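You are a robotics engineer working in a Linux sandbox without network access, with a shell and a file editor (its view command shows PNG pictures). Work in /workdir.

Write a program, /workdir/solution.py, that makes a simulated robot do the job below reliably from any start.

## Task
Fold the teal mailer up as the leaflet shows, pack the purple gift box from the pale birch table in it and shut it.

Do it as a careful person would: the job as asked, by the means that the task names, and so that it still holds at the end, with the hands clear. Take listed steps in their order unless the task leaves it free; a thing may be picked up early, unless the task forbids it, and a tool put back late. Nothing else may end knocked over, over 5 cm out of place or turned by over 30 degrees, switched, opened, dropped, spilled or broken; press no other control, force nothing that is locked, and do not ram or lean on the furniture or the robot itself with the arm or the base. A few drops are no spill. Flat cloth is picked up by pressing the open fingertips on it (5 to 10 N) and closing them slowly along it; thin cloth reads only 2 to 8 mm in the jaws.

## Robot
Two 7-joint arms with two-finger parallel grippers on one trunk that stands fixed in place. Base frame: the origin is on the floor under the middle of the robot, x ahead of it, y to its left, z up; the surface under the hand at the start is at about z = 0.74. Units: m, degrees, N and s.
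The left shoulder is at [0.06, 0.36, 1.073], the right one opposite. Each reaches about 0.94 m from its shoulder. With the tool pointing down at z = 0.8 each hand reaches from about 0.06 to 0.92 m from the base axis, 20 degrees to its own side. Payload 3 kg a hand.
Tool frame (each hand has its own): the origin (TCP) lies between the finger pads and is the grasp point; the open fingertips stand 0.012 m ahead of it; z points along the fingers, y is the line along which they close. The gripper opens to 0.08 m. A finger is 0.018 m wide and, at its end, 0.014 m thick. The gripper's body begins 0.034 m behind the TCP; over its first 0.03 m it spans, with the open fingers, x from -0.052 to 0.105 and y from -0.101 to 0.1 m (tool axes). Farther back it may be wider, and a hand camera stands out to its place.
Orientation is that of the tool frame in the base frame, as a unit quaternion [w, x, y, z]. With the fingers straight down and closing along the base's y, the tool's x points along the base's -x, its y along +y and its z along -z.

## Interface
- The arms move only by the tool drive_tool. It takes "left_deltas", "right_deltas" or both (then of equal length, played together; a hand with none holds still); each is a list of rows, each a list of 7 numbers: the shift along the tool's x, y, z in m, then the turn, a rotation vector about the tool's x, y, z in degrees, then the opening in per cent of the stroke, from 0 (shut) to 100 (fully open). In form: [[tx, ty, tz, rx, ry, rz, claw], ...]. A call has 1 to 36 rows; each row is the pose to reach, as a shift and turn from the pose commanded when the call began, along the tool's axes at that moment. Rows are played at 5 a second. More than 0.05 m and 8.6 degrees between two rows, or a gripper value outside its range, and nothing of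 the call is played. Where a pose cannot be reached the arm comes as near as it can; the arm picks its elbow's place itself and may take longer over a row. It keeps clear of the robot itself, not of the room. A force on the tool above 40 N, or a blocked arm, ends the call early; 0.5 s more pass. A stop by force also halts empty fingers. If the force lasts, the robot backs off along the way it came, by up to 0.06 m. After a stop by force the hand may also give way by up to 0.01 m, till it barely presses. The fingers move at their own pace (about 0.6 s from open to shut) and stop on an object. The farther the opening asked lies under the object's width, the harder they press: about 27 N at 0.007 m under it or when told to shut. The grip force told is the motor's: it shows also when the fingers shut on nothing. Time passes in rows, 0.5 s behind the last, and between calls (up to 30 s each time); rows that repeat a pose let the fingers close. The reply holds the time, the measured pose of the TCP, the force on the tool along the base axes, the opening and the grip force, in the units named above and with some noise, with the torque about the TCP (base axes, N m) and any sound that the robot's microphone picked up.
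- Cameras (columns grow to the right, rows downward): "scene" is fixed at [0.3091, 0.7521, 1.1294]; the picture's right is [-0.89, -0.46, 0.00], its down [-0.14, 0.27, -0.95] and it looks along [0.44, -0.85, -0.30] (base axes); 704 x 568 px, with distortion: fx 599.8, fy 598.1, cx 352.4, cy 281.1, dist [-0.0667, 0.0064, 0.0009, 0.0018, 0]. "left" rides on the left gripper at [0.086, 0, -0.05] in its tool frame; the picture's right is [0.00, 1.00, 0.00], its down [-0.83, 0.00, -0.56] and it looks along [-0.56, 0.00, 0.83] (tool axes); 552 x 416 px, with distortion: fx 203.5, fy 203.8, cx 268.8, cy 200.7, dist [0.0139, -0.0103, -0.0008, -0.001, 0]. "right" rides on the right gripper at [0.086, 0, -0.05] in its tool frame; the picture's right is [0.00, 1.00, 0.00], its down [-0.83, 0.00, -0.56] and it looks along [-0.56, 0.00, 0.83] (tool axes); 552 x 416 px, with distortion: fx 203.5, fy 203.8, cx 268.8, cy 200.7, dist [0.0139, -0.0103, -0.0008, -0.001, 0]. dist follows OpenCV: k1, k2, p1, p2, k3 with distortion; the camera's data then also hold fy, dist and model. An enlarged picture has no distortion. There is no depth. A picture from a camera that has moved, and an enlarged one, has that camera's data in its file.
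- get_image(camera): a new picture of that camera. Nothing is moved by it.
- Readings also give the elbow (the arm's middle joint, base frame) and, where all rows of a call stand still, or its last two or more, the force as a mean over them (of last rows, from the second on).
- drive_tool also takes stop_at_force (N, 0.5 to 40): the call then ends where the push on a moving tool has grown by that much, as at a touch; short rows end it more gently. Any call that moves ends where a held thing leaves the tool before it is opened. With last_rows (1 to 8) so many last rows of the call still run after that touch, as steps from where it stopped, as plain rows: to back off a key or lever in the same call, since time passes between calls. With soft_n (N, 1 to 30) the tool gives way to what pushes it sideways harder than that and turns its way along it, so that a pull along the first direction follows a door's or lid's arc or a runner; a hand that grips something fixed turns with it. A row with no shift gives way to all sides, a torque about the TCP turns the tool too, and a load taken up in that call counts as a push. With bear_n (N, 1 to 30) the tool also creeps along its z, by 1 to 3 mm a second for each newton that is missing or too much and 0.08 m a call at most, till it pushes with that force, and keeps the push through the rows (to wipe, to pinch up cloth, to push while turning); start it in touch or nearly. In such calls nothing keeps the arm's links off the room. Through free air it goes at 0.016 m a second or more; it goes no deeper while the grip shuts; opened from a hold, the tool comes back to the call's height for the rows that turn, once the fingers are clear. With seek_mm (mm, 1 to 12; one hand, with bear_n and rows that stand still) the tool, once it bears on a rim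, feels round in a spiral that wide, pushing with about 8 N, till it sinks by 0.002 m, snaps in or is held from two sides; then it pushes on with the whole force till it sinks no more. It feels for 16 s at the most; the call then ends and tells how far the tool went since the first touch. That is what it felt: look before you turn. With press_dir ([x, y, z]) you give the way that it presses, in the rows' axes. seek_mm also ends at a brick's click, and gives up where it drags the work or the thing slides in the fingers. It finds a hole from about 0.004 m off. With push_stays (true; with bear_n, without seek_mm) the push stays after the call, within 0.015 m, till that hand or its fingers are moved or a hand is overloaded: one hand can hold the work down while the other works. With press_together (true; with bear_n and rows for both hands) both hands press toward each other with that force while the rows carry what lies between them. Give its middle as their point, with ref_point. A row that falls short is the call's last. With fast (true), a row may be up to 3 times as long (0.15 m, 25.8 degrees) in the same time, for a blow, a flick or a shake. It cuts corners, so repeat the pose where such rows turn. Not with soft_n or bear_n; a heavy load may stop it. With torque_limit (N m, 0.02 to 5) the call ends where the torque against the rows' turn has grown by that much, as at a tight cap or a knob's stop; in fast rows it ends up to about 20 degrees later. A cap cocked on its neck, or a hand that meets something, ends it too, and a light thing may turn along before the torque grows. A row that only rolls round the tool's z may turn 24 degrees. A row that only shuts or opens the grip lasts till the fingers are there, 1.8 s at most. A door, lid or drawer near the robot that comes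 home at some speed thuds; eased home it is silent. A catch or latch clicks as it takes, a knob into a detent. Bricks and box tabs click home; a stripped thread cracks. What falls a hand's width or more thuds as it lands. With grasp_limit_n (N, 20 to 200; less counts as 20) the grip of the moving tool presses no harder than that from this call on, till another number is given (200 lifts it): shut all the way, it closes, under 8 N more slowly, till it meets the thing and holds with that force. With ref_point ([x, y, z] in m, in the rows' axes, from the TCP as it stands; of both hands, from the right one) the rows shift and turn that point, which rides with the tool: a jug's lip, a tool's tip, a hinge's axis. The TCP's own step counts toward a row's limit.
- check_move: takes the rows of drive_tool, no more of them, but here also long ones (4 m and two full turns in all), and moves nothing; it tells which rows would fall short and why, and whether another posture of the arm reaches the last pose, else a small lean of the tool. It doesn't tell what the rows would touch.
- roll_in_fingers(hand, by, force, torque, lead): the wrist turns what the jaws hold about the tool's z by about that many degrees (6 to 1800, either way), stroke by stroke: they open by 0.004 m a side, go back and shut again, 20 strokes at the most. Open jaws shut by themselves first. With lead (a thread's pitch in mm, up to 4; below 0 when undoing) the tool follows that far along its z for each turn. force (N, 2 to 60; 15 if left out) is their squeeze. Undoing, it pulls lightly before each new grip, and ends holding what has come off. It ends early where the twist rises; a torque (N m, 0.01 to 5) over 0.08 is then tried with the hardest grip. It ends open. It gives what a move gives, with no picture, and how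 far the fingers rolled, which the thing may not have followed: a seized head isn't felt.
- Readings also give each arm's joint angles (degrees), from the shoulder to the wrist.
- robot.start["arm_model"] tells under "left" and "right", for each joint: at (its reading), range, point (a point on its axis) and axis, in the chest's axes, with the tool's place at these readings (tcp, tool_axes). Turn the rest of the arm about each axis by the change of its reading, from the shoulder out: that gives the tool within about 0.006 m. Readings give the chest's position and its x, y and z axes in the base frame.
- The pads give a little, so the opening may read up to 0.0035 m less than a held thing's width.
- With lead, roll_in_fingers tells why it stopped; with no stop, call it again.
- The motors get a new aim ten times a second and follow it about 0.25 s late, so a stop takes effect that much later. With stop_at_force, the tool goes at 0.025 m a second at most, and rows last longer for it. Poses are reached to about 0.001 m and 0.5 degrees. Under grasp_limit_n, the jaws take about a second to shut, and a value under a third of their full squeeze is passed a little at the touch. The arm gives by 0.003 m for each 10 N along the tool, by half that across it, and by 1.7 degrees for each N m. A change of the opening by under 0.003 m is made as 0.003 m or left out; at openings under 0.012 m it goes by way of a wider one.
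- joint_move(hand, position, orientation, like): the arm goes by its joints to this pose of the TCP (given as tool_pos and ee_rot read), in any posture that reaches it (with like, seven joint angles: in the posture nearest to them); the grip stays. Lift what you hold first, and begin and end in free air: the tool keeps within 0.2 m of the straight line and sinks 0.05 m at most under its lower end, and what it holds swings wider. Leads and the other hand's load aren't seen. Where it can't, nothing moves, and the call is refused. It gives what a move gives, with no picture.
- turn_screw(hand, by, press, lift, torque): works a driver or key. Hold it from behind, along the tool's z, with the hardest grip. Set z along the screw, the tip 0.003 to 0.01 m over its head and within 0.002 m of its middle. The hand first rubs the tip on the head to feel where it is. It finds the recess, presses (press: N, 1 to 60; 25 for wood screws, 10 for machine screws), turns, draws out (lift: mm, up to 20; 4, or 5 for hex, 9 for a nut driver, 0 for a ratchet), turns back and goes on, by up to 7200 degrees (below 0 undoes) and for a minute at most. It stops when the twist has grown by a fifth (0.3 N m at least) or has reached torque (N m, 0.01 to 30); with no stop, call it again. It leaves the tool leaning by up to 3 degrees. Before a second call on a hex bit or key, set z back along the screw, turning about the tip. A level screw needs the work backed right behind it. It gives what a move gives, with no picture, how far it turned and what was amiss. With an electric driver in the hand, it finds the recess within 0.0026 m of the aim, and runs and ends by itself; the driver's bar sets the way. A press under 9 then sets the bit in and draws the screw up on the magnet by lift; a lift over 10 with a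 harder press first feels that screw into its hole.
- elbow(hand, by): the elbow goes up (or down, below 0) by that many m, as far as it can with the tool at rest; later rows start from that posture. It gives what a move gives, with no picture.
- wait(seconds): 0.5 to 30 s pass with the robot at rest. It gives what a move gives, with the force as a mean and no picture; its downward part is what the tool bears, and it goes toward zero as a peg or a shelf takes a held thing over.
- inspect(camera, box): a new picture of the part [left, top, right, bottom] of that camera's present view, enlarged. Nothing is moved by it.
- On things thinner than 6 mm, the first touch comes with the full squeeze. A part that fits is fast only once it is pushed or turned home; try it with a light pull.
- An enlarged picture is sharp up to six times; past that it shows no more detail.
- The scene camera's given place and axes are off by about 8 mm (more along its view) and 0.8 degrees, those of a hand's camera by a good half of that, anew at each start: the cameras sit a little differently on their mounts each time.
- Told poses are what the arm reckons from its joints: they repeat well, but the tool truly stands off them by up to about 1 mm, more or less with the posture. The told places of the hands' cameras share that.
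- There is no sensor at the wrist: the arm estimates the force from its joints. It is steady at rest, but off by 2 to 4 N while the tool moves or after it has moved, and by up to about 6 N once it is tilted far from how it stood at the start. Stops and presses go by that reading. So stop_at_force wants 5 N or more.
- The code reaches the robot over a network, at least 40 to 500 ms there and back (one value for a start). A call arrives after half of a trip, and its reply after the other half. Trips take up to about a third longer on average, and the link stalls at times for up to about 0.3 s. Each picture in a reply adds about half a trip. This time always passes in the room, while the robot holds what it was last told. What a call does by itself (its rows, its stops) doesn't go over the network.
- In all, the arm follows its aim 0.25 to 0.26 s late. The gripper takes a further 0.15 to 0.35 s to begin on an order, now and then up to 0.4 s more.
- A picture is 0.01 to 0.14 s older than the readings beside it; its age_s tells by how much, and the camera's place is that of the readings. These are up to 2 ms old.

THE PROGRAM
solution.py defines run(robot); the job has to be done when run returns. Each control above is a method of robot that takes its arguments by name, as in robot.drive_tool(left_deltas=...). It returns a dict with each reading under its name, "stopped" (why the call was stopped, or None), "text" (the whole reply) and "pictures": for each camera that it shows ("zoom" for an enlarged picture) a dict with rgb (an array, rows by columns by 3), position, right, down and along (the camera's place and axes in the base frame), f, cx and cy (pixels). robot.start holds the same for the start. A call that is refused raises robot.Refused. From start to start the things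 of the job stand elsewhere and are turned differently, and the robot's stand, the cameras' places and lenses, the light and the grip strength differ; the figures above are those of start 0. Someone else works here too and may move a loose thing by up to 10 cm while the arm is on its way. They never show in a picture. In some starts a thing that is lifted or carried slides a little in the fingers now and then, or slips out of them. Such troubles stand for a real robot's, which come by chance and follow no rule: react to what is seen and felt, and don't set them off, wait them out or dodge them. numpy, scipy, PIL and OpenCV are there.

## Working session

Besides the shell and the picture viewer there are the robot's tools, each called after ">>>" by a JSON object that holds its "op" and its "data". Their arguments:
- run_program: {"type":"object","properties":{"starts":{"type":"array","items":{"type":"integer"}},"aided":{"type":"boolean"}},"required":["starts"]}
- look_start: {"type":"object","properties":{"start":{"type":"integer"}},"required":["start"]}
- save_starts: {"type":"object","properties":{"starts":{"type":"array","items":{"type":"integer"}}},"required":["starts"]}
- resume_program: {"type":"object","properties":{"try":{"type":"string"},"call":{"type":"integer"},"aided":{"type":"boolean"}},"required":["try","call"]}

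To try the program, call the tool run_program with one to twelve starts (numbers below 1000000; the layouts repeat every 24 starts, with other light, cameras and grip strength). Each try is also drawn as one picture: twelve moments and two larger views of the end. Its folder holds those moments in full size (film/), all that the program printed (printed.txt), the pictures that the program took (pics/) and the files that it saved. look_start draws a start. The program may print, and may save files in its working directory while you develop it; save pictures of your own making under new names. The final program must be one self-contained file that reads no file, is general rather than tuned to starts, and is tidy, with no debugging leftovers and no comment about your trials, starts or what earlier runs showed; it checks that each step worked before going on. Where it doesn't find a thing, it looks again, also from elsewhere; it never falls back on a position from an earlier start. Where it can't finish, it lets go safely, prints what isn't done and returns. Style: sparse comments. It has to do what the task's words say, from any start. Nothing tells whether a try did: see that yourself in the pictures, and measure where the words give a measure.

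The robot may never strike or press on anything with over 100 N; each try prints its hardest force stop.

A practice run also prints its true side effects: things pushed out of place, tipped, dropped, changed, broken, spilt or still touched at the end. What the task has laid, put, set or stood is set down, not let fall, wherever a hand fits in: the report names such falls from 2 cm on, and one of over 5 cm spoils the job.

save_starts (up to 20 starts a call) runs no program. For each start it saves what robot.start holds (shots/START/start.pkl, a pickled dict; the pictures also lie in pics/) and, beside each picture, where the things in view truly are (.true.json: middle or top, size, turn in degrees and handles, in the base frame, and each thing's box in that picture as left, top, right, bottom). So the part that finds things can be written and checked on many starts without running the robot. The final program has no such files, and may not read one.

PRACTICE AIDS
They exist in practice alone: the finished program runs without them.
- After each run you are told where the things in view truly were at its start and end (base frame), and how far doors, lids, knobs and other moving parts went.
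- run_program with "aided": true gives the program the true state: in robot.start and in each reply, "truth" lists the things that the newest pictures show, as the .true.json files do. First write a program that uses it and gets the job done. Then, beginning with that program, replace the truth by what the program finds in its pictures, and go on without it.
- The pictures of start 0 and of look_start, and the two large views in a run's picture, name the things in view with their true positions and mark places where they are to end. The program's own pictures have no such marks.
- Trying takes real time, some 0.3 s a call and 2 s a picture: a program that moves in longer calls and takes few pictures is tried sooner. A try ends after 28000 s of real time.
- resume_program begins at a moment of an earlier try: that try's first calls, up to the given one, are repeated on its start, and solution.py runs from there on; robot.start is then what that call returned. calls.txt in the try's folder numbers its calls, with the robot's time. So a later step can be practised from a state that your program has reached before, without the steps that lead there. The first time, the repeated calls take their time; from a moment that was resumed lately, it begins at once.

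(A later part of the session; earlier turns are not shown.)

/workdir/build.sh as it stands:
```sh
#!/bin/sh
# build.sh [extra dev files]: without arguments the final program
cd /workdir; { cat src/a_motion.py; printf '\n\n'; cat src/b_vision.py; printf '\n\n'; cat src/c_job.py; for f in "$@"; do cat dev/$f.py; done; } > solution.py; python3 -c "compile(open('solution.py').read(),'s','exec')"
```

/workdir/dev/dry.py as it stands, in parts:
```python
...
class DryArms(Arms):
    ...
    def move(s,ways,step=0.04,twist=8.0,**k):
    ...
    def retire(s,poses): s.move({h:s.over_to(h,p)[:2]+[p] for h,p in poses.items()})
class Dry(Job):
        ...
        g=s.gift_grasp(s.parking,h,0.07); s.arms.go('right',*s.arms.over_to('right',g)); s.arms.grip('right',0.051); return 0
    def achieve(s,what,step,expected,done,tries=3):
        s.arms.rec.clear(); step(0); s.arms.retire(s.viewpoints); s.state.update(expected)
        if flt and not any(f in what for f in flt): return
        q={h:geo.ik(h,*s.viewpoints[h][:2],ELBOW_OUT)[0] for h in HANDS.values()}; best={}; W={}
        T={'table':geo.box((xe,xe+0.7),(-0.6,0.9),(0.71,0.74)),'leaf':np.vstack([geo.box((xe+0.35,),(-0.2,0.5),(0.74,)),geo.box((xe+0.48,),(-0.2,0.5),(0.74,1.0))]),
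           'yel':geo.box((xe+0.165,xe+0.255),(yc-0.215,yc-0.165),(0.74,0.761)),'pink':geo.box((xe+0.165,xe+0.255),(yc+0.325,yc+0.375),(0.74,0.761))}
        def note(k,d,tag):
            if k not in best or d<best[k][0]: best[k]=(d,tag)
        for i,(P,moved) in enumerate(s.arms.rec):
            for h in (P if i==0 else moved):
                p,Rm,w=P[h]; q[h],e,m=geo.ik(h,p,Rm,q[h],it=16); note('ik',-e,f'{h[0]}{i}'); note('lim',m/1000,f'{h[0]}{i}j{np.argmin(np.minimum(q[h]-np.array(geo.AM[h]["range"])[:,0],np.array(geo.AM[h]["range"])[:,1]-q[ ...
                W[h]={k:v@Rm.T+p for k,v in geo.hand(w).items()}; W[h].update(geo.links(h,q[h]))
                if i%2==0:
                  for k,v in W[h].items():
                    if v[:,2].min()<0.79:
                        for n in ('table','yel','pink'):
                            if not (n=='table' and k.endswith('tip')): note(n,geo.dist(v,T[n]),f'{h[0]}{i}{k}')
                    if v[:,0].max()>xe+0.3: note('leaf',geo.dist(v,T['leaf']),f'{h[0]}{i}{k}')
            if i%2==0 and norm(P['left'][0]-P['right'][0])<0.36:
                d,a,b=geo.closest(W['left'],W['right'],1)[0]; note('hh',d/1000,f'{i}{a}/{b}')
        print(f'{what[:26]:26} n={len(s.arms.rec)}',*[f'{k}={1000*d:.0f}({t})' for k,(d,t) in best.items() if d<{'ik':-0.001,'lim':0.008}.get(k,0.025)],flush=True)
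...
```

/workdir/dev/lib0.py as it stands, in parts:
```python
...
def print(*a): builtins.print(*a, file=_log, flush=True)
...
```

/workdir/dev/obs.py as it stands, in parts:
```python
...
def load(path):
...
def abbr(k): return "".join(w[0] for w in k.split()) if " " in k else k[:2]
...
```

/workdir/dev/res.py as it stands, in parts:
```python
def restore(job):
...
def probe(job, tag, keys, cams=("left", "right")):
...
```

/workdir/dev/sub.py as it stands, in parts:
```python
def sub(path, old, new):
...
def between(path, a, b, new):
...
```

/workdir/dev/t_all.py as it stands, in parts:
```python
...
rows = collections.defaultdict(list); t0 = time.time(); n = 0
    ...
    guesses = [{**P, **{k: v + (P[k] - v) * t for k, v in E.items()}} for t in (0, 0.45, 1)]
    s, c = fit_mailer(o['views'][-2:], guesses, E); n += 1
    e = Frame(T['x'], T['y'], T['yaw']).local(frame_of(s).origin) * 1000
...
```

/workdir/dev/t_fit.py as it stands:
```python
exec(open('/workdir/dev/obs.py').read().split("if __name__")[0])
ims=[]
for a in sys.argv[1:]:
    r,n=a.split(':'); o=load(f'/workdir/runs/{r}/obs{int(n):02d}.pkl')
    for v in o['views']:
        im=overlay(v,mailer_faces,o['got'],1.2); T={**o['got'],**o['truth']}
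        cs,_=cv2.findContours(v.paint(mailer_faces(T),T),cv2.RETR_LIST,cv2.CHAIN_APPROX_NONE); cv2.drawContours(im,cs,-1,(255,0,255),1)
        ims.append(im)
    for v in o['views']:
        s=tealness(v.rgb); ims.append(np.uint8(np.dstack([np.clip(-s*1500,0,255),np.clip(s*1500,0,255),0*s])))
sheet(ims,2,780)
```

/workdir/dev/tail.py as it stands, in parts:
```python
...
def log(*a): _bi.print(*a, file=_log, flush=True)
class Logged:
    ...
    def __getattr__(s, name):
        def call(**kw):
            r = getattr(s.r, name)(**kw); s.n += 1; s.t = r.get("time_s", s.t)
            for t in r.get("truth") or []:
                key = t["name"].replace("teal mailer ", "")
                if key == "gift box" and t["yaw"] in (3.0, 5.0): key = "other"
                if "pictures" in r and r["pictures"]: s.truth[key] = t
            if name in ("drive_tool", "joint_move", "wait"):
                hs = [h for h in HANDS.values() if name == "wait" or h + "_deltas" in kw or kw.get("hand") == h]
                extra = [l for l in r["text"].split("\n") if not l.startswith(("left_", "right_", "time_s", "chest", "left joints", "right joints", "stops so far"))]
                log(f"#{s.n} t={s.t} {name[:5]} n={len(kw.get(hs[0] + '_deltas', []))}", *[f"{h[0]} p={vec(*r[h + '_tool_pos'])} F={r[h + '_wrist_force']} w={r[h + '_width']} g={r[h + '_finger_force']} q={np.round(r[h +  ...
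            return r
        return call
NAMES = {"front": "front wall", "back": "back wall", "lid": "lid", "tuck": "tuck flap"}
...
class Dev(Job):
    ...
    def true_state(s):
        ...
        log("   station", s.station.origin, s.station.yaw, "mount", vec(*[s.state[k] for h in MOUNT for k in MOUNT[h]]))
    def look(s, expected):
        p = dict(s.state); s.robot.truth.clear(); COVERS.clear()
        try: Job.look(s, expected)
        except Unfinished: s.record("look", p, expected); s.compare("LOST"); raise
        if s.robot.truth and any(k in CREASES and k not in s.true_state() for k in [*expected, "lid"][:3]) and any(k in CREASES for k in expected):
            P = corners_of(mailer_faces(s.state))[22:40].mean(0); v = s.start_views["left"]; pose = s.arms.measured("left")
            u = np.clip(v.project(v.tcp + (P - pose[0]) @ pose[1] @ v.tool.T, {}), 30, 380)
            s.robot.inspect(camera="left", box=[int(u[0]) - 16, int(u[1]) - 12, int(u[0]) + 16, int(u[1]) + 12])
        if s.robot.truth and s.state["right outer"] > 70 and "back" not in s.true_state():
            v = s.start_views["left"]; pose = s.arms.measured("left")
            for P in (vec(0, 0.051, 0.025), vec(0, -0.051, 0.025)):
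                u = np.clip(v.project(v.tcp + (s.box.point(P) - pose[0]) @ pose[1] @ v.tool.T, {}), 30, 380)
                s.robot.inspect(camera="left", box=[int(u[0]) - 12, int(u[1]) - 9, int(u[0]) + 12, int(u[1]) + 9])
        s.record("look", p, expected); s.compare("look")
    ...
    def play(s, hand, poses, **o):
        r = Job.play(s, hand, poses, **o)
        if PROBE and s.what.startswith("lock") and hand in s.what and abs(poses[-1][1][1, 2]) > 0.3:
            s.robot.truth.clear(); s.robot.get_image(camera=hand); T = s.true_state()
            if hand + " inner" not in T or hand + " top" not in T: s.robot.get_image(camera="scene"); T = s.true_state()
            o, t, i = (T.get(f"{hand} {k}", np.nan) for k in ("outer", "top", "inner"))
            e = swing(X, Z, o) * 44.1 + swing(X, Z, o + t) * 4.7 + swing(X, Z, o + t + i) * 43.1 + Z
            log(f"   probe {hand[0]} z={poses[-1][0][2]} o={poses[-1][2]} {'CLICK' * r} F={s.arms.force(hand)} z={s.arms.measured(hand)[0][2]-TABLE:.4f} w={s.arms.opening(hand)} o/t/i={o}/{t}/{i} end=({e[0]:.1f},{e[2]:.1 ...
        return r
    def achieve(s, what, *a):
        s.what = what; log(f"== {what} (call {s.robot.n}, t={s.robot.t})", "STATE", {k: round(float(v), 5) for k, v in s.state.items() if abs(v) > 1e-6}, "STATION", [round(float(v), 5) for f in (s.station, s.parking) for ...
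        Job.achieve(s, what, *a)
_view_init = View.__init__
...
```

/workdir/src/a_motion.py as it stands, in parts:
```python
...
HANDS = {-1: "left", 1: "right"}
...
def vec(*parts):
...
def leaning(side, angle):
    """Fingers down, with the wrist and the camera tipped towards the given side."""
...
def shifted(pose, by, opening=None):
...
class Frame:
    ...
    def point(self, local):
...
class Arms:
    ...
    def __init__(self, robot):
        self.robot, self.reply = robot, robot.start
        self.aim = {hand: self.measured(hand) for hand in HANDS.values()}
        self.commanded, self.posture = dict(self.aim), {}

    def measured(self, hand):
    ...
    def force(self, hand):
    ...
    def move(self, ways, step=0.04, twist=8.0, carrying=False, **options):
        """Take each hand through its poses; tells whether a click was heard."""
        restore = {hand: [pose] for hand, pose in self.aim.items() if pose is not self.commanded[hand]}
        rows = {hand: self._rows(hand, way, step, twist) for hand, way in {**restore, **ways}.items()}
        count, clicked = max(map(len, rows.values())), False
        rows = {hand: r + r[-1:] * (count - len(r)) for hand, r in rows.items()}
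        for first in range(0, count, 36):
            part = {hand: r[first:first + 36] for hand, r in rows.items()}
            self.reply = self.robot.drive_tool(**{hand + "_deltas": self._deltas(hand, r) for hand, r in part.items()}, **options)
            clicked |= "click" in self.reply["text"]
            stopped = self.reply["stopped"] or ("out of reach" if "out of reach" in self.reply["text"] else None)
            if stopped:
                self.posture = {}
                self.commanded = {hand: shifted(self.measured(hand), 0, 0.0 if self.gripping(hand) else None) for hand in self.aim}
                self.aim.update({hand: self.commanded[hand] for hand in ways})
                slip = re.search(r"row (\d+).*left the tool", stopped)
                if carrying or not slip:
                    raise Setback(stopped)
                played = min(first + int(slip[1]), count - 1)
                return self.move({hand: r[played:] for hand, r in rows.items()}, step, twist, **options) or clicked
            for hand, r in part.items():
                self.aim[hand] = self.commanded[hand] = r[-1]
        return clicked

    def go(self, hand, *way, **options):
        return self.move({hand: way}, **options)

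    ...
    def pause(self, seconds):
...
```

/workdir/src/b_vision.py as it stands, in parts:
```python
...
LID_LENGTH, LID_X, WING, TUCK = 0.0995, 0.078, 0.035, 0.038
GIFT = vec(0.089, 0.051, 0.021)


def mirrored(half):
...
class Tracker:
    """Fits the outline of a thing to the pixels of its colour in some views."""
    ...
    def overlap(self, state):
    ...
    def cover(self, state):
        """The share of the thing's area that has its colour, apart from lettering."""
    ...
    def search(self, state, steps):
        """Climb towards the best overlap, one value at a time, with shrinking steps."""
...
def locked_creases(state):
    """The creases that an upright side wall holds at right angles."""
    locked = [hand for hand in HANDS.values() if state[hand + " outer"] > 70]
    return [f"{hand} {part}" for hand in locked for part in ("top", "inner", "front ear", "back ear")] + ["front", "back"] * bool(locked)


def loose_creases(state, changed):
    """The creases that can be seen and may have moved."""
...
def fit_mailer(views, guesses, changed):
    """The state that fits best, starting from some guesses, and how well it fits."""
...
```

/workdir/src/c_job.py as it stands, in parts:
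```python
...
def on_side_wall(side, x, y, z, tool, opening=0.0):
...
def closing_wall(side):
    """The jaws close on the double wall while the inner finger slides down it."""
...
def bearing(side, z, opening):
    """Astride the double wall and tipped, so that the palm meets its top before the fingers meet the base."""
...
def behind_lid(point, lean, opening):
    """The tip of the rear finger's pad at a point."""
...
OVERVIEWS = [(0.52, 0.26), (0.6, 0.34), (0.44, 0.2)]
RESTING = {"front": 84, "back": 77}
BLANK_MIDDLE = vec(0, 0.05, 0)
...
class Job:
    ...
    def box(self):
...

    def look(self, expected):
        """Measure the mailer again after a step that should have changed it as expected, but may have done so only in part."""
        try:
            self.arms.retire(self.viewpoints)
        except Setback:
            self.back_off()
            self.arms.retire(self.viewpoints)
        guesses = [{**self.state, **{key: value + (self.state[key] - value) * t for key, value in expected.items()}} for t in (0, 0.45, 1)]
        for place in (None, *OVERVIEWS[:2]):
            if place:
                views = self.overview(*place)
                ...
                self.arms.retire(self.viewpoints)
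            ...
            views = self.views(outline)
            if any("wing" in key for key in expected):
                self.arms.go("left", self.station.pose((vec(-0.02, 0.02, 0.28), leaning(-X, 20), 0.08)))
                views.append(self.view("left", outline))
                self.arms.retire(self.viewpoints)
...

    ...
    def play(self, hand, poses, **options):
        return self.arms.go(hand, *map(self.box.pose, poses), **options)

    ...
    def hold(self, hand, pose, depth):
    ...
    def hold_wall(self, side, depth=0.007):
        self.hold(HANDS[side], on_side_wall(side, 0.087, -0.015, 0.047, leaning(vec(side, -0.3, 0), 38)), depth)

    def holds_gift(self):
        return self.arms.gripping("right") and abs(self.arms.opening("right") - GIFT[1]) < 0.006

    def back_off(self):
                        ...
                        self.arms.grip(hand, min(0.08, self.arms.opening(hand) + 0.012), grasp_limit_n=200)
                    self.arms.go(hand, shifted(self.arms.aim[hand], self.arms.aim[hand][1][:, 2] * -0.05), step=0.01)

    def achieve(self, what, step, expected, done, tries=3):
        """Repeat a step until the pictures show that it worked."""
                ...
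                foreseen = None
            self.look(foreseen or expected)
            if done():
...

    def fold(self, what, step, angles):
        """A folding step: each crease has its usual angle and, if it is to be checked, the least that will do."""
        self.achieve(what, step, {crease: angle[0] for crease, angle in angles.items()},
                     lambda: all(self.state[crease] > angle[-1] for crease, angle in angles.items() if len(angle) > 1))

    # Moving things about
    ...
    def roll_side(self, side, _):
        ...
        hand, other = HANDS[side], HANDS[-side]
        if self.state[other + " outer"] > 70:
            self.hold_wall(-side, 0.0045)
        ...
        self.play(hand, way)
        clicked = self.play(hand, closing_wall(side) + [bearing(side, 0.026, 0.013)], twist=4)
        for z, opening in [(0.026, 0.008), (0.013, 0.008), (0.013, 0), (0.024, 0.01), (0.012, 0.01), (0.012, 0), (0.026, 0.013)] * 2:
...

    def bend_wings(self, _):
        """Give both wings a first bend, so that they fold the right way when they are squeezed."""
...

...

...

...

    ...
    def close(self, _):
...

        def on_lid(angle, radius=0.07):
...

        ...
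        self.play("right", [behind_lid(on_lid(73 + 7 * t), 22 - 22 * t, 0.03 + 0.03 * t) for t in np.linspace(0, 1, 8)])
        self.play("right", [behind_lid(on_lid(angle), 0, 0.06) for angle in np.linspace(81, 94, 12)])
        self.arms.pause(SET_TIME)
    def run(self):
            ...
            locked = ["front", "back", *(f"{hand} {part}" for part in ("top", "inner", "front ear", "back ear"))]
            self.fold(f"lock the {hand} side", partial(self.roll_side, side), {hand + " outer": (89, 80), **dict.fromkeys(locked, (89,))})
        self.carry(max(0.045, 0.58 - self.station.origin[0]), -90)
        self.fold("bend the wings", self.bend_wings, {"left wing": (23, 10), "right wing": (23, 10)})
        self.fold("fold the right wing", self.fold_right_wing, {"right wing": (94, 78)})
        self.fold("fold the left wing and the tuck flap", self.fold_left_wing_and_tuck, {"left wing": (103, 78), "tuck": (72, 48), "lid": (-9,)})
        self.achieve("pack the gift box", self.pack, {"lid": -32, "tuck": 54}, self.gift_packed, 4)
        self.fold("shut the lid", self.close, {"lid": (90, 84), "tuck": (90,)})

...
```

```bash
cd /workdir; cat > tmp/w.py <<'EOF'
exec(open('/workdir/dev/obs.py').read().split("if __name__")[0])
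o=load('/workdir/runs/069_start5/obs23.pkl'); P,E=o['prior'],o['expected']; T={**o['got'],**o['truth']}; tr=Tracker(mailer_faces,mailerness,o['views'])
def show(tag,s): print(tag,int(tr.overlap(s)),f"{tr.cover(s):.2f}",np.round([1000*(s['x']-T['x']),1000*(s['y']-T['y']),s['yaw']-T['yaw']],1),*[f'{abbr(k)}={s[k]:.0f}' for k in ('front','back','lid','right outer','right top','right inner','right front ear','right back ear')])
show('true',T); show('prior',P); print(o['truth'].keys())
for t in (0,0.45,1):
    g={**P,**{k:v+(P[k]-v)*t for k,v in E.items()}}
    s=tr.search(g,{"x":0.006,"y":0.006,"yaw":3,**dict.fromkeys(loose_creases(g,E),8)}); show(f'search {t}',s)
    show('   fit',fit_mailer(o['views'],[g],E)[0])
g={**P,'right outer':50,'right top':50,'right inner':60}; show('half',fit_mailer(o['views'],[g],E)[0])
EOF
python3 tmp/w.py; python3 dev/t_fit.py 069_start5:23
```

```text
true 4788 0.96 [0. 0. 0.] fr=89 ba=89 li=-42 ro=52 rt=50 ri=60 rfe=84 rbe=84
prior 4511 0.89 [ -1.4   0.9 360.2] fr=86 ba=74 li=-27 ro=42 rt=0 ri=0 rfe=84 rbe=92
dict_keys(['tuck', 'left front ear', 'left back ear', 'left wing', 'left outer', 'left top', 'left inner', 'right front ear', 'right back ear', 'right wing', 'right outer', 'right top', 'right inner', 'x', 'y', 'yaw'])
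search 0 4844 0.97 [  1.6  -0.6 360.2] fr=89 ba=89 li=-43 ro=73 rt=89 ri=89 rfe=89 rbe=89
   fit 4755 0.96 [  5.4  -0.4 361.7] fr=89 ba=89 li=-42 ro=74 rt=89 ri=89 rfe=89 rbe=89
search 0.45 4915 0.97 [  1.6   0.9 360.2] fr=88 ba=82 li=-35 ro=72 rt=49 ri=49 rfe=87 rbe=90
   fit 4739 0.96 [  5.2  -0.6 361.7] fr=89 ba=89 li=-42 ro=72 rt=89 ri=89 rfe=89 rbe=89
search 1 4955 0.96 [ -1.4   0.9 359.4] fr=86 ba=74 li=-25 ro=74 rt=40 ri=32 rfe=84 rbe=108
   fit 4827 0.96 [1.000e-01 4.000e-01 3.599e+02] fr=89 ba=89 li=-44 ro=73 rt=89 ri=89 rfe=89 rbe=89
half 4821 0.96 [9.000e-01 3.000e-01 3.603e+02] fr=89 ba=89 li=-44 ro=78 rt=89 ri=89 rfe=89 rbe=89
```

View /workdir/tmp/m.png

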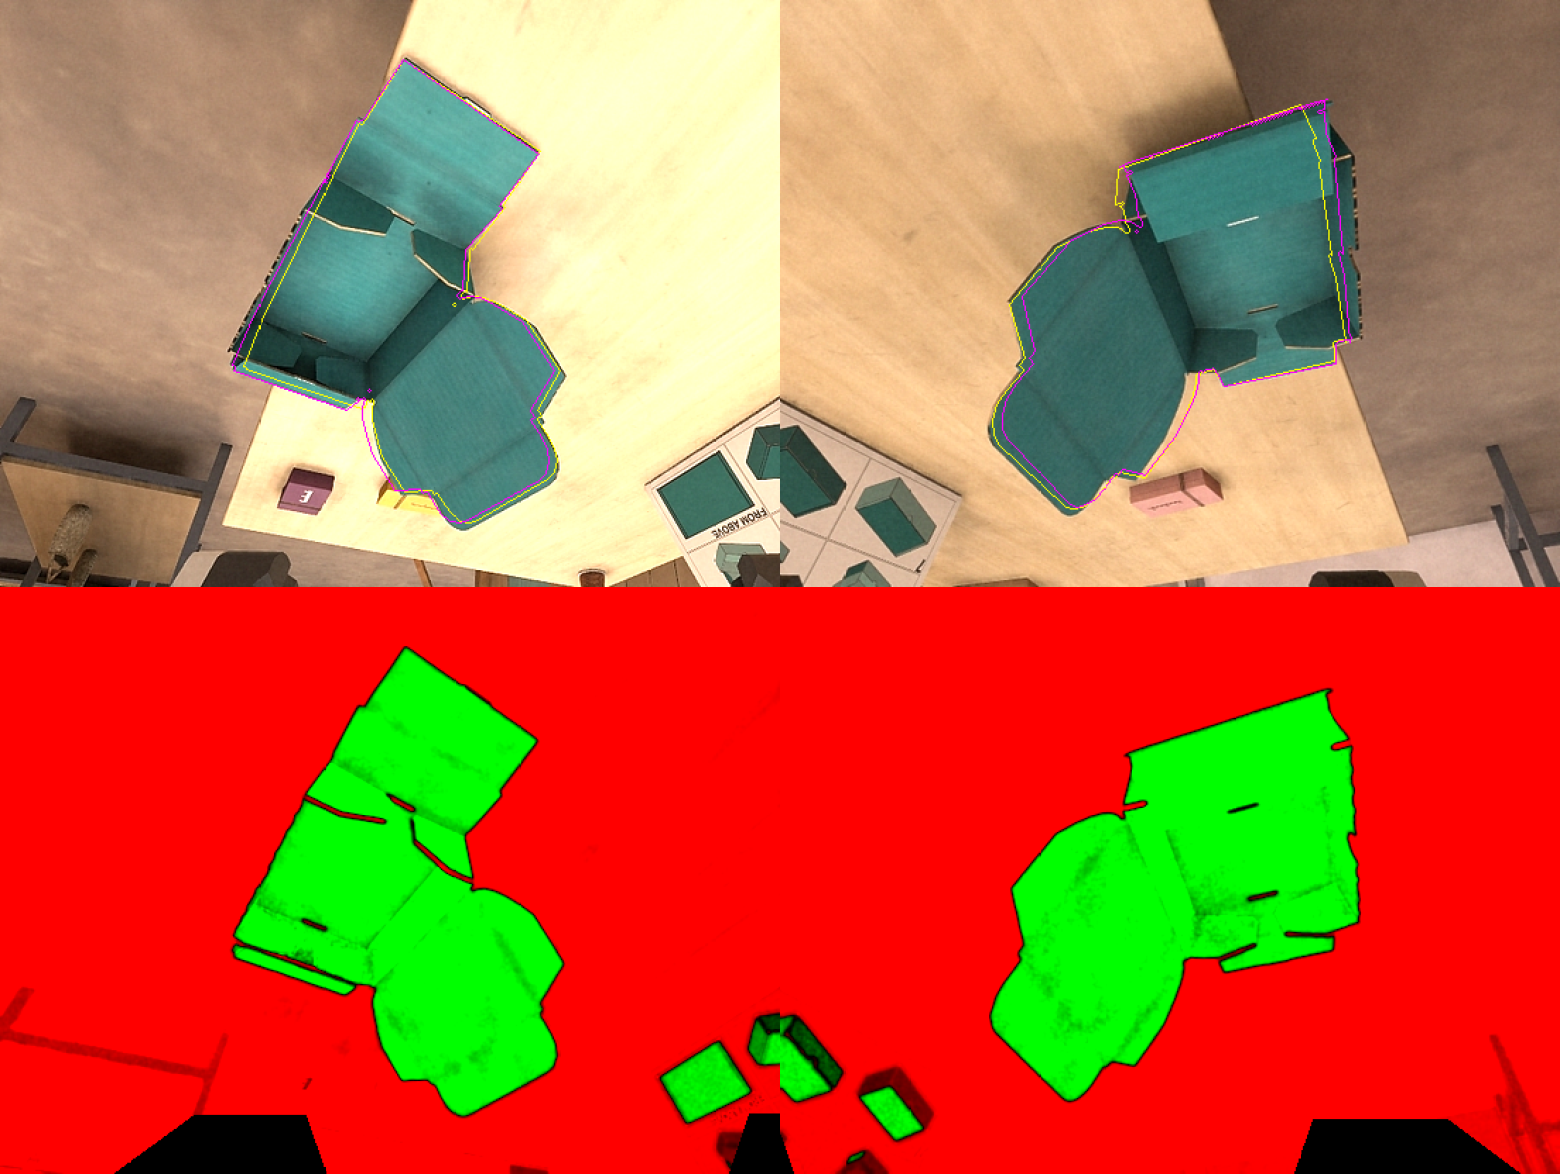

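```bash
cd /workdir; cat > dev/x.py <<'EOF'
def zoom(job, cam, point, half):
    pic = job.robot.get_image(camera=cam)["pictures"][cam]
    d = point - vec(*pic["position"]); u = vec(d @ pic["right"], d @ pic["down"]) / (d @ pic["along"]) * pic["f"] + vec(pic["cx"], pic["cy"])
    job.robot.inspect(camera=cam, box=[int(max(v, 0)) for v in (u[0] - half, u[1] - half * 0.75, u[0] + half, u[1] + half * 0.75)])
def main(job):
    restore(job)
    for cam, half in (("scene", 70), ("left", 130), ("right", 110)): zoom(job, cam, job.box.point(vec(-0.07, -0.015, 0.05)), half)
    log(job.true_state())
EOF
./build.sh tail res x; sed -n 275,290p runs/069_start6/calls.txt | cut -c1-100
```

```text
275 660.2 s drive_tool
276 667.8 s wait
277 671.5 s drive_tool
278 671.6 s inspect
279 671.7 s inspect
280 673.0 s inspect
281 673.1 s inspect
282 673.2 s inspect
```

>>> {"op": "resume_program", "data": {"try": "069_start6", "call": 275, "aided": true}}

```text
start 6: the program ran to its end; ended at 668 s after 12 calls; force stops 0; side effects: none; picture: runs/070_start6/film.png
truly, at the start (base frame, m): teal mailer middle [0.649, 0.255, 0.741], turned 0.0 degrees; gift box middle [0.568, -0.061, 0.75], turned -17.0 degrees; teal mailer inside top [0.649, 0.259, 0.742], turned 0.0 degrees; gift box middle [0.69, -0.13, 0.75], turned 3.0 degrees; teal mailer left lid wing middle [0.557, 0.403, 0.741], turned to 0.0 degrees (shut 90.0, open 0.0); teal mailer left back ear middle [0.545, 0.327, 0.741], turned to 0.0 degrees (shut 90.0, open 0.0); teal mailer left inner wall middle [0.493, 0.256, 0.741], turned to -0.0 degrees (shut 90.0, open 0.0); teal mailer left wall top middle [0.517, 0.255, 0.741], turned to -0.0 degrees (shut 90.0, open 0.0); teal mailer left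 outer wall middle [0.541, 0.255, 0.741], turned to -0.0 degrees (shut 90.0, open 0.0); teal mailer front wall middle [0.649, 0.182, 0.741], turned to 0.0 degrees (shut 90.0, open 0.0); teal mailer lid middle [0.65, 0.4, 0.741], turned to -0.0 degrees (shut 90.0, open 0.0); teal mailer tuck flap middle [0.65, 0.469, 0.741], turned to -0.0 degrees (shut 90.0, open 0.0); teal mailer left front ear middle [0.544, 0.184, 0.741], turned to -0.0 degrees (shut 90.0, open 0.0); teal mailer back wall middle [0.65, 0.328, 0.741], turned to -0.0 degrees (shut 90.0, open 0.0); teal mailer right front ear middle [0.754, 0.183, 0.741], turned to -0.0 degrees (shut 90.0, open 0.0); gift box middle [0.69, 0.55, 0.75], turned 5.0 degrees
truly, at the end (base frame, m): teal mailer middle [0.584, 0.038, 0.741], turned -85.0 degrees; gift box middle [0.584, 0.035, 0.752], turned -85.0 degrees; teal mailer left wall top middle [0.577, 0.121, 0.785], turned to 87.3 degrees (shut 90.0, open 0.0); teal mailer tuck flap middle [0.535, 0.034, 0.778], turned to 96.1 degrees (shut 90.0, open 0.0); teal mailer lid middle [0.584, 0.038, 0.791], turned to 82.1 degrees (shut 90.0, open 0.0); teal mailer left lid wing middle [0.574, 0.111, 0.776], turned to 103.5 degrees (shut 90.0, open 0.0); teal mailer left outer wall middle [0.576, 0.124, 0.763], turned to 89.4 degrees (shut 90.0, open 0.0); teal mailer front wall middle [0.533, 0.034, 0.763], turned to 89.5 degrees (shut 90.0, open 0.0); teal mailer right lid wing middle [0.587, -0.039, 0.776], turned to 93.8 degrees (shut 90.0, open 0.0); teal mailer right wall top middle [0.591, -0.046, 0.785], turned to 90.9 degrees (shut 90.0, open 0.0); teal mailer right outer wall middle [0.591, -0.048, 0.763], turned to 89.4 degrees (shut 90.0, open 0.0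); teal mailer back wall middle [0.634, 0.042, 0.763], turned to 91.0 degrees (shut 90.0, open 0.0); gift box middle [0.69, -0.13, 0.75], turned 3.0 degrees; gift box middle [0.69, 0.55, 0.75], turned 5.0 degrees; leaflet middle [0.958, 0.31, 0.873], turned -73.0 degrees
truly, parts that move: teal mailer left lid wing turns from 90 (shut) to 0 (open) degrees: 0 at the start, -11.7 to 172 on the way, 103.5 at the end; teal mailer left back ear turns from 90 (shut) to 0 (open) degrees: 0 at the start, 0 to 144.1 on the way, 89.4 at the end; teal mailer left inner wall turns from 90 (shut) to 0 (open) degrees: -0 at the start, -0 to 91.9 on the way, 91.8 at the end; teal mailer left wall top turns from 90 (shut) to 0 (open) degrees: -0 at the start, -0.2 to 99.6 on the way, 87.3 at the end; teal mailer left outer wall turns from 90 (shut) to 0 (open) degrees: -0 at the start, -0.1 to 90.6 on the way, 89.4 at the end; teal mailer front wall turns from 90 (shut) to 0 (open) degrees: 0 at the start, 0 to 141.8 on the way, 89.5 at the end; teal mailer lid turns from 90 (shut) to 0 (open) degrees: -0 at the start, -65.4 to 83.6 on the way, 82.1 at the end; teal mailer tuck flap turns from 90 (shut) to 0 (open) degrees: -0 at the start, -0 to 127.9 on the way, 96.1 at the end
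Not finished: 429 is not a number from 0 to 416. 5
```

```bash
cd /workdir; ls runs/070_start6/pics; python3 dev/mont.py 070_start6 2 780 'pics/*zoom*.png'
```

```text
321_left.json
321_left.png
322_right.json
322_right.png
324_scene.json
324_scene.png
325_zoom.json
325_zoom.png
326_left.json
326_left.png
327_zoom.json
327_zoom.png
328_right.json
328_right.png
/workdir/runs/070_start6 0Traceback (most recent call last):
  File "/workdir/dev/mont.py", line 15, in <module>
    print(d,len(fs)); mont(fs,'/workdir/tmp/m.png',cols,w)
                      ~~~~^^^^^^^^^^^^^^^^^^^^^^^^^^^^^^^^
  File "/workdir/dev/mont.py", line 7, in mont
    h=max(i.shape[0] for i in ims)
ValueError: max() iterable argument is empty
```

View /workdir/tmp/m.png

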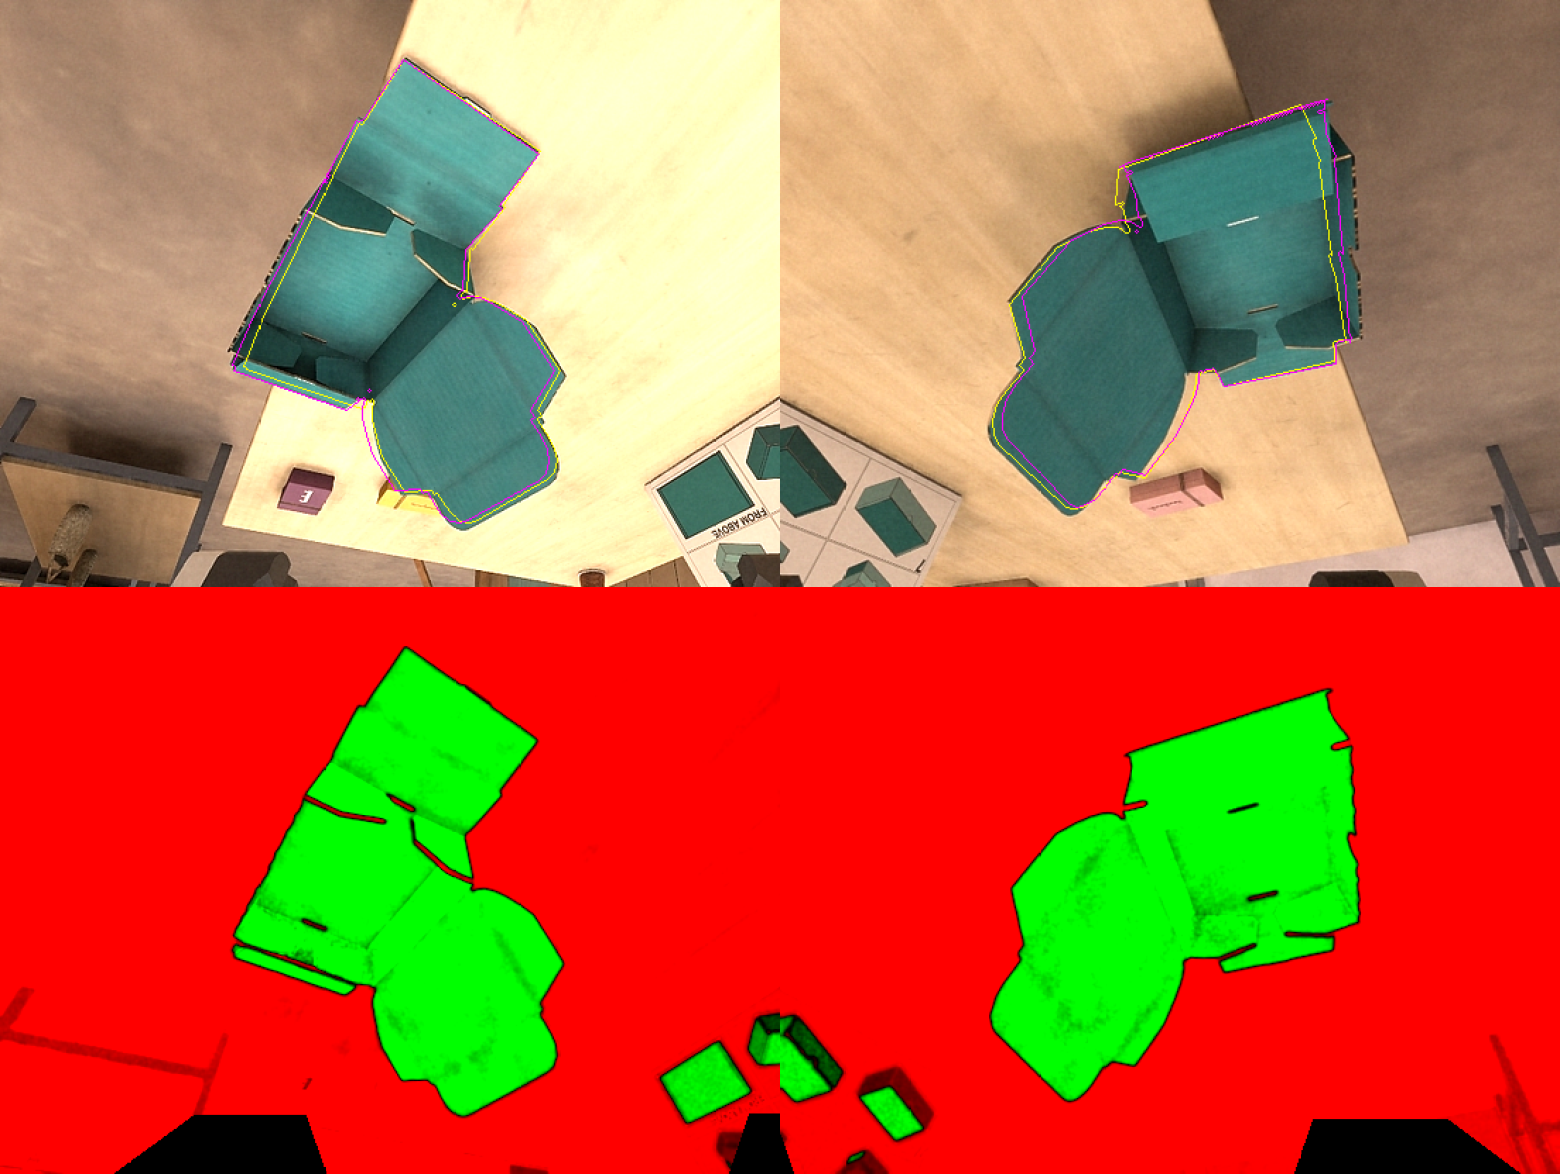

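```bash
cd /workdir; python3 - <<'EOF'
from PIL import Image
ims=[Image.open(f'runs/070_start6/pics/{n}_zoom.png').convert('RGB') for n in (325,327)]
ims=[i.resize((760,570)) for i in ims]
m=Image.new('RGB',(1520,570)); [m.paste(i,(760*k,0)) for k,i in enumerate(ims)]; m.save('tmp/m.png')
EOF
```

```text
(no output)
```

View /workdir/tmp/m.png

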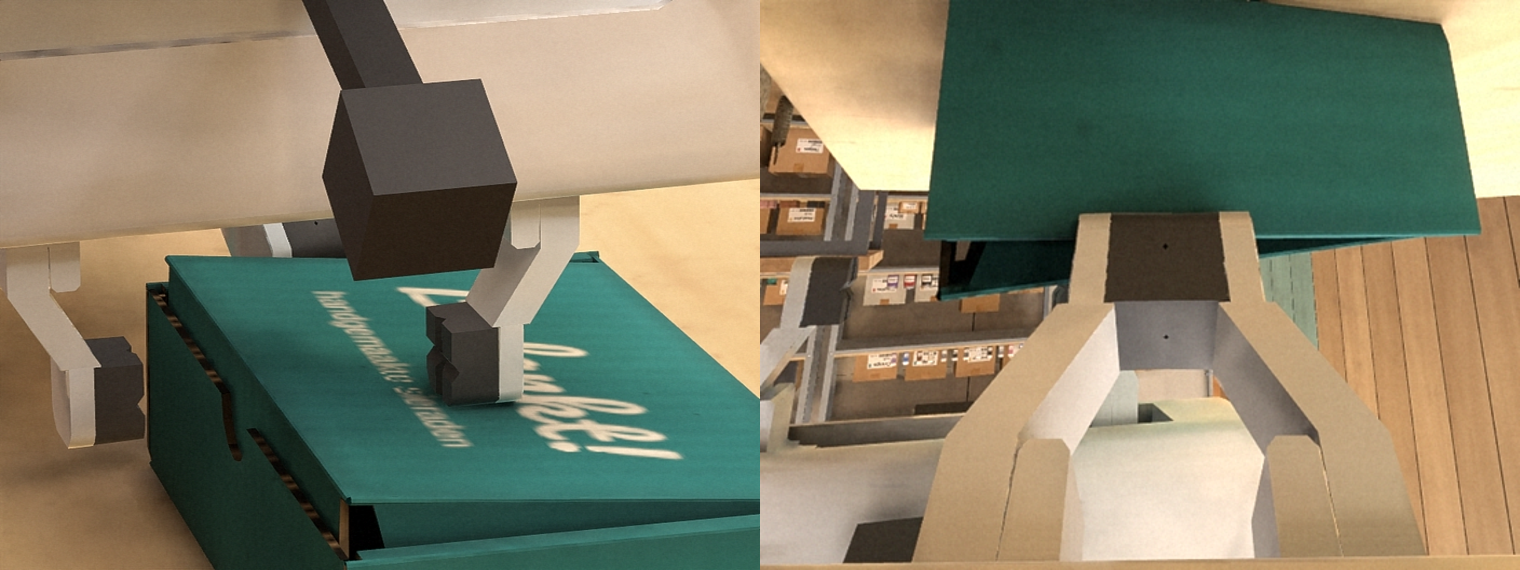

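```bash
cd /workdir; cat > dev/x.py <<'EOF'
def main(job):
    restore(job); a = job.arms
    a.aim["right"] = a.commanded["right"] = shifted(a.aim["right"], 0, 0.06)
    a.pause(0.5); log("before", a.force("right"), a.measured("right")[0])
    p = shifted(a.aim["left"], 0, 0.0)
    a.aim["left"] = a.commanded["left"] = p
    a.go("left", shifted(p, p[1][:, 2] * -0.02), step=0.003); a.pause(1); log("after", a.force("right"), a.measured("right")[0])
    probe(job, "x", ["lid", "tuck"], ("scene",))
EOF
./build.sh tail res x
```

```text
(no output)
```

>>> {"op": "resume_program", "data": {"try": "069_start6", "call": 275, "aided": true}}

```text
start 6: the program ran to its end; ended at 666 s after 7 calls; force stops 0; side effects: po box lid is still touched; picture: runs/071_start6/film.png
truly, at the start (base frame, m): teal mailer middle [0.649, 0.255, 0.741], turned 0.0 degrees; gift box middle [0.568, -0.061, 0.75], turned -17.0 degrees; teal mailer inside top [0.649, 0.259, 0.742], turned 0.0 degrees; gift box middle [0.69, -0.13, 0.75], turned 3.0 degrees; teal mailer left lid wing middle [0.557, 0.403, 0.741], turned to 0.0 degrees (shut 90.0, open 0.0); teal mailer left back ear middle [0.545, 0.327, 0.741], turned to 0.0 degrees (shut 90.0, open 0.0); teal mailer left inner wall middle [0.493, 0.256, 0.741], turned to -0.0 degrees (shut 90.0, open 0.0); teal mailer left wall top middle [0.517, 0.255, 0.741], turned to -0.0 degrees (shut 90.0, open 0.0); teal mailer left outer wall middle [0.541, 0.255, 0.741], turned to -0.0 degrees (shut 90.0, open 0.0); teal mailer front wall middle [0.649, 0.182, 0.741], turned to 0.0 degrees (shut 90.0, open 0.0); teal mailer lid middle [0.65, 0.4, 0.741], turned to -0.0 degrees (shut 90.0, open 0.0); teal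 mailer tuck flap middle [0.65, 0.469, 0.741], turned to -0.0 degrees (shut 90.0, open 0.0); teal mailer left front ear middle [0.544, 0.184, 0.741], turned to -0.0 degrees (shut 90.0, open 0.0); teal mailer back wall middle [0.65, 0.328, 0.741], turned to -0.0 degrees (shut 90.0, open 0.0); teal mailer right front ear middle [0.754, 0.183, 0.741], turned to -0.0 degrees (shut 90.0, open 0.0); gift box middle [0.69, 0.55, 0.75], turned 5.0 degrees
truly, at the end (base frame, m): teal mailer middle [0.583, 0.038, 0.741], turned -85.0 degrees; teal mailer left wall top middle [0.576, 0.122, 0.785], turned to 87.3 degrees (shut 90.0, open 0.0); teal mailer front wall middle [0.532, 0.034, 0.763], turned to 89.4 degrees (shut 90.0, open 0.0); teal mailer tuck flap middle [0.535, 0.034, 0.762], turned to 87.9 degrees (shut 90.0, open 0.0); teal mailer left outer wall middle [0.576, 0.124, 0.763], turned to 89.4 degrees (shut 90.0, open 0.0); teal mailer left inner wall middle [0.577, 0.119, 0.764], turned to 91.8 degrees (shut 90.0, open 0.0); teal mailer left lid wing middle [0.576, 0.112, 0.767], turned to 103.4 degrees (shut 90.0, open 0.0); teal mailer lid middle [0.584, 0.038, 0.783], turned to 91.5 degrees (shut 90.0, open 0.0); teal mailer right front ear middle [0.561, -0.048, 0.762], turned to 89.4 degrees (shut 90.0, open 0.0); teal mailer right lid wing middle [0.589, -0.038, 0.767], turned to 93.8 degrees (shut 90.0, open 0.0); teal mailer right wall top middle [0.59, -0.045, 0.785], turned to 90.9 degrees (shut 90.0, open 0.0); teal mailer right inner wall middle [0.59, -0.043, 0.764], turned to 88.2 degrees (shut 90.0, open 0.0); teal mailer right outer wall middle [0.591, -0.048, 0.763], turned to 89.4 degrees (shut 90.0, open 0.0); teal mailer back wall middle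 [0.634, 0.042, 0.763], turned to 90.9 degrees (shut 90.0, open 0.0); gift box middle [0.69, -0.13, 0.75], turned 3.0 degrees; leaflet middle [0.958, 0.31, 0.873], turned -73.0 degrees
truly, parts that move: teal mailer left lid wing turns from 90 (shut) to 0 (open) degrees: 0 at the start, 0 to 133 on the way, 103.4 at the end; teal mailer left back ear turns from 90 (shut) to 0 (open) degrees: 0 at the start, 0 to 0 on the way, 0 at the end; teal mailer left inner wall turns from 90 (shut) to 0 (open) degrees: -0 at the start, -0 to 91.8 on the way, 91.8 at the end; teal mailer left wall top turns from 90 (shut) to 0 (open) degrees: -0 at the start, -0 to 87.3 on the way, 87.3 at the end; teal mailer left outer wall turns from 90 (shut) to 0 (open) degrees: -0 at the start, -0 to 89.4 on the way, 89.4 at the end; teal mailer front wall turns from 90 (shut) to 0 (open) degrees: 0 at the start, 0 to 89.5 on the way, 89.4 at the end; teal mailer lid turns from 90 (shut) to 0 (open) degrees: -0 at the start, -0 to 91.5 on the way, 91.5 at the end; teal mailer tuck flap turns from 90 (shut) to 0 (open) degrees: -0 at the start, -0 to 95.7 on the way, 87.9 at the end
Done 4 666.2
```

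```bash
cd /workdir; sed 's/ q=\[[^]]*\]//g' runs/071_start6/log.txt | cut -c1-200
```

```text
#1 t=662.6 wait n=0 l p=[0.5583 0.1295 0.7949] F=[0.7, 1.9, 13.6] w=0.0 g=22.7 r p=[0.5392 0.0135 0.8036] F=[-0.6, -5.1, 23.7] w=0.0602 g=0.0 
before [-0.6 -5.1 23.7] [0.5392 0.0135 0.8036]
#2 t=664.6 drive n=7 l p=[0.5537 0.1405 0.8044] F=[0.1, 0.2, -3.3] w=0.0 g=22.9 
#3 t=666.2 wait n=0 l p=[0.5537 0.1404 0.8042] F=[0.1, 0.2, -3.3] w=0.0 g=22.6 r p=[0.5383 0.0132 0.7955] F=[-0.6, -3.9, 9.6] w=0.0602 g=0.1 
after [-0.6 -3.9  9.6] [0.5383 0.0132 0.7955]
   probe x lid=92 tuc=88 at [0.583, 0.038, -85.0]
```

```bash
cd /workdir; cat > tmp/ed.py <<'EOF'
exec(open('/workdir/dev/sub.py').read())
sub(A, "self.commanded, self.posture = dict(self.aim), {}", "self.commanded, self.posture, self.clicks = dict(self.aim), {}, 0")
sub(A, '"""Take each hand through its poses; tells whether a click was heard."""', '"""Take each hand through its poses."""')
sub(A, "count, clicked = max(map(len, rows.values())), False", "count = max(map(len, rows.values()))")
sub(A, 'clicked |= "click" in self.reply["text"]', 'self.clicks += "click" in self.reply["text"]')
sub(A, "step, twist, **options) or clicked", "step, twist, **options)")
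sub(A, "        return clicked\n", "")
sub(A, "        return self.move({hand: way}, **options)", "        self.move({hand: way}, **options)")
sub(C, "        return self.arms.go(hand, *map(self.box.pose, poses), **options)", "        self.arms.go(hand, *map(self.box.pose, poses), **options)")
sub(B, '''    locked = [hand for hand in HANDS.values() if state[hand + " outer"] > 70]''', '''    locked = [hand for hand in HANDS.values() if state[hand + " outer"] > UPRIGHT]''')
sub(B, "GIFT = vec(0.089, 0.051, 0.021)\n", "GIFT = vec(0.089, 0.051, 0.021)\nUPRIGHT = 81\n")
sub(C, 'if self.state[other + " outer"] > 70:', 'if self.state[other + " outer"] > UPRIGHT:')
sub(C, '{hand + " outer": (89, 80), ', '{hand + " outer": (89, UPRIGHT), ')
between(C, "        clicked = self.play(hand, closing_wall(side)", "    def bend_wings", '''        self.press_tab(side)

    def press_tab(self, side):
        """Squeeze the double wall till its tab stands over the slot, and bear on its top till it clicks."""
        hand, clicks = HANDS[side], self.arms.clicks
        stages = [stage for squeeze, low in ((0.0065, 0.015), (0, 0.014), (0.007, 0.013), (0, 0.013))
                  for stage in ((0.026, squeeze), (low, squeeze), (0.024, 0.01), (low, 0.01), (0.026, 0.013))]
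        with suppress(Setback):
            self.play(hand, closing_wall(side) + [bearing(side, 0.026, 0.013)], twist=4)
        for z, opening in stages:
            if self.arms.clicks == clicks:
                with suppress(Setback):
                    self.play(hand, [bearing(side, z, opening)] * 4, step=0.003)
        clear = bearing(side, 0.032, 0.03)
        self.play(hand, [clear] * 5)
        if self.arms.clicks == clicks:
            # A wall that is not fast falls open at a light pull, which the pictures will show.
            self.play(hand, [shifted(clear, X * side * 0.022), shifted(clear, vec(side * 0.03, 0, 0.03), 0.07)], step=0.004)

''')
sub(C, '''        self.hold(HANDS[side], on_side_wall(side, 0.087, -0.015, 0.047, leaning(vec(side, -0.3, 0), 38)), depth)''',
       '''        self.hold(HANDS[side], on_side_wall(side, 0.088, -0.015, 0.0462, leaning(vec(side, -0.3, 0), 38)), depth)''')
sub(C, '''        self.play("right", [behind_lid(on_lid(angle), 0, 0.06) for angle in np.linspace(81, 94, 12)])''',
       '''        self.draw_back("left")
        self.play("right", [behind_lid(on_lid(angle), 0, 0.06) for angle in np.linspace(81, 94, 12)])''')
sub(C, '''                    self.arms.go(hand, shifted(self.arms.aim[hand], self.arms.aim[hand][1][:, 2] * -0.05), step=0.01)
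''', '''                    self.draw_back(hand)
''')
sub(C, '''    def holds_gift(self):''', '''    def draw_back(self, hand):
        pose = self.arms.aim[hand]
        self.arms.go(hand, shifted(pose, pose[1][:, 2] * -0.05), step=0.01)

    def holds_gift(self):''')
sub(C, '''            if any("wing" in key for key in expected):
                self.arms.go("left", self.station.pose((vec(-0.02, 0.02, 0.28), leaning(-X, 20), 0.08)))
''', '''            if vantage:
                self.arms.go("left", self.station.pose(vantage))
''')
sub(C, "    def look(self, expected):", "    def look(self, expected, vantage):")
sub(C, "    def achieve(self, what, step, expected, done, tries=3):", "    def achieve(self, what, step, expected, done, tries=3, vantage=None):")
sub(C, "self.look(foreseen or expected)", "self.look(foreseen or expected, vantage)")
sub(C, "    def fold(self, what, step, angles):", "    def fold(self, what, step, angles, vantage=None):")
sub(C, "if len(angle) > 1))\n", "if len(angle) > 1), vantage=vantage)\n")
sub(C, '''**dict.fromkeys(locked, (89,))})''', '''**dict.fromkeys(locked, (89,))}, FROM_FRONT)''')
sub(C, '''"right wing": (23, 10)})''', '''"right wing": (23, 10)}, FROM_FRONT)''')
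sub(C, '''{"right wing": (94, 78)})''', '''{"right wing": (94, 78)}, FROM_FRONT)''')
sub(C, '''self.fold_left_wing_and_tuck, {"left wing": (103, 78), "tuck": (72, 48), "lid": (-9,)})''', '''self.fold_left_wing_and_tuck,
                  {"left wing": (103, 78), "tuck": (72, 48), "lid": (-7,)}, FROM_FRONT)''')
sub(C, '''{"lid": (90, 84), "tuck": (90,)})''', '''{"lid": (90, 86), "tuck": (90,)}, FROM_SIDE)''')
sub(C, '''RESTING = {''', '''FROM_FRONT = vec(-0.02, 0.02, 0.28), leaning(-X, 20), 0.08
FROM_SIDE = vec(0.04, 0.16, 0.135), leaning(Y, 25), 0.08
RESTING = {''')
sub(T, "    def look(s, expected):", "    def look(s, expected, vantage):")
sub(T, "try: Job.look(s, expected)", "try: Job.look(s, expected, vantage)")
sub(T, "def achieve(s, what, *a):", "def achieve(s, what, *a, **k):")
sub(T, "Job.achieve(s, what, *a)", "Job.achieve(s, what, *a, **k)")
sub(T, "        r = Job.play(s, hand, poses, **o)\n", "        c0 = s.arms.clicks; Job.play(s, hand, poses, **o); r = s.arms.clicks > c0\n")
sub(T, "        return r\n    def achieve", "    def achieve")
sub('/workdir/dev/dry.py', "def achieve(s,what,step,expected,done,tries=3):", "def achieve(s,what,step,expected,done,tries=3,vantage=None):")
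sub('/workdir/dev/dry.py', "s.arms.retire(s.viewpoints); s.state.update(expected)", "s.arms.retire(s.viewpoints); vantage and s.arms.go('left',s.station.pose(vantage)); s.arms.retire(s.viewpoints); s.state.update(expected)")
sub('/workdir/dev/t_all.py', "fit_mailer(o['views'][-2:], guesses, E)", "fit_mailer(o['views'], guesses, E)")
EOF
python3 tmp/ed.py; cat dev/sub.py | head -20; grep -n "def bend_wings" -B3 -A2 src/c_job.py; python3 dev/dry.py 0.48 0.1 lock shut pack & python3 dev/dry.py 0.63 0.0 lock shut pack > tmp/o2.txt; wait; cat tmp/o2.txt
```

```text
def sub(path, old, new):
    s=open(path).read(); assert s.count(old)==1,(path,old,s.count(old)); open(path,'w').write(s.replace(old,new))
def between(path, a, b, new):
    s=open(path).read(); i=s.index(a); j=s.index(b,i); open(path,'w').write(s[:i]+new+s[j:])
A,B,C,T='/workdir/src/a_motion.py','/workdir/src/b_vision.py','/workdir/src/c_job.py','/workdir/dev/tail.py'
526-            # A wall that is not fast falls open at a light pull, which the pictures will show.
527-            self.play(hand, [shifted(clear, X * side * 0.022), shifted(clear, vec(side * 0.03, 0, 0.03), 0.07)], step=0.004)
528-
529:    def bend_wings(self, _):
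530-        """Give both wings a first bend, so that they fold the right way when they are squeezed."""
531-        up, inward = lid_way(self.lid), lid_way(self.lid + 90)
lock the right side        n=279 table=14(r182f-)
lock the left side         n=271 table=14(l160f+)
pack the gift box          n=127
shut the lid               n=141
lock the right side        n=279 table=14(r168f+)
lock the left side         n=271 table=14(l194f-)
pack the gift box          n=128
shut the lid               n=142
```

```bash
cd /workdir; cat > dev/x.py <<'EOF'
def main(job):
    restore(job); job.what = "shut the lid"
    job.look({"lid": 90, "tuck": 90}, FROM_SIDE); log(job.state["lid"], job.state["tuck"])
    job.fold("shut the lid", job.close, {"lid": (90, 86), "tuck": (90,)}, FROM_SIDE); log(job.state["lid"], job.state["tuck"])
EOF
./build.sh tail res x
```

```text
(no output)
```

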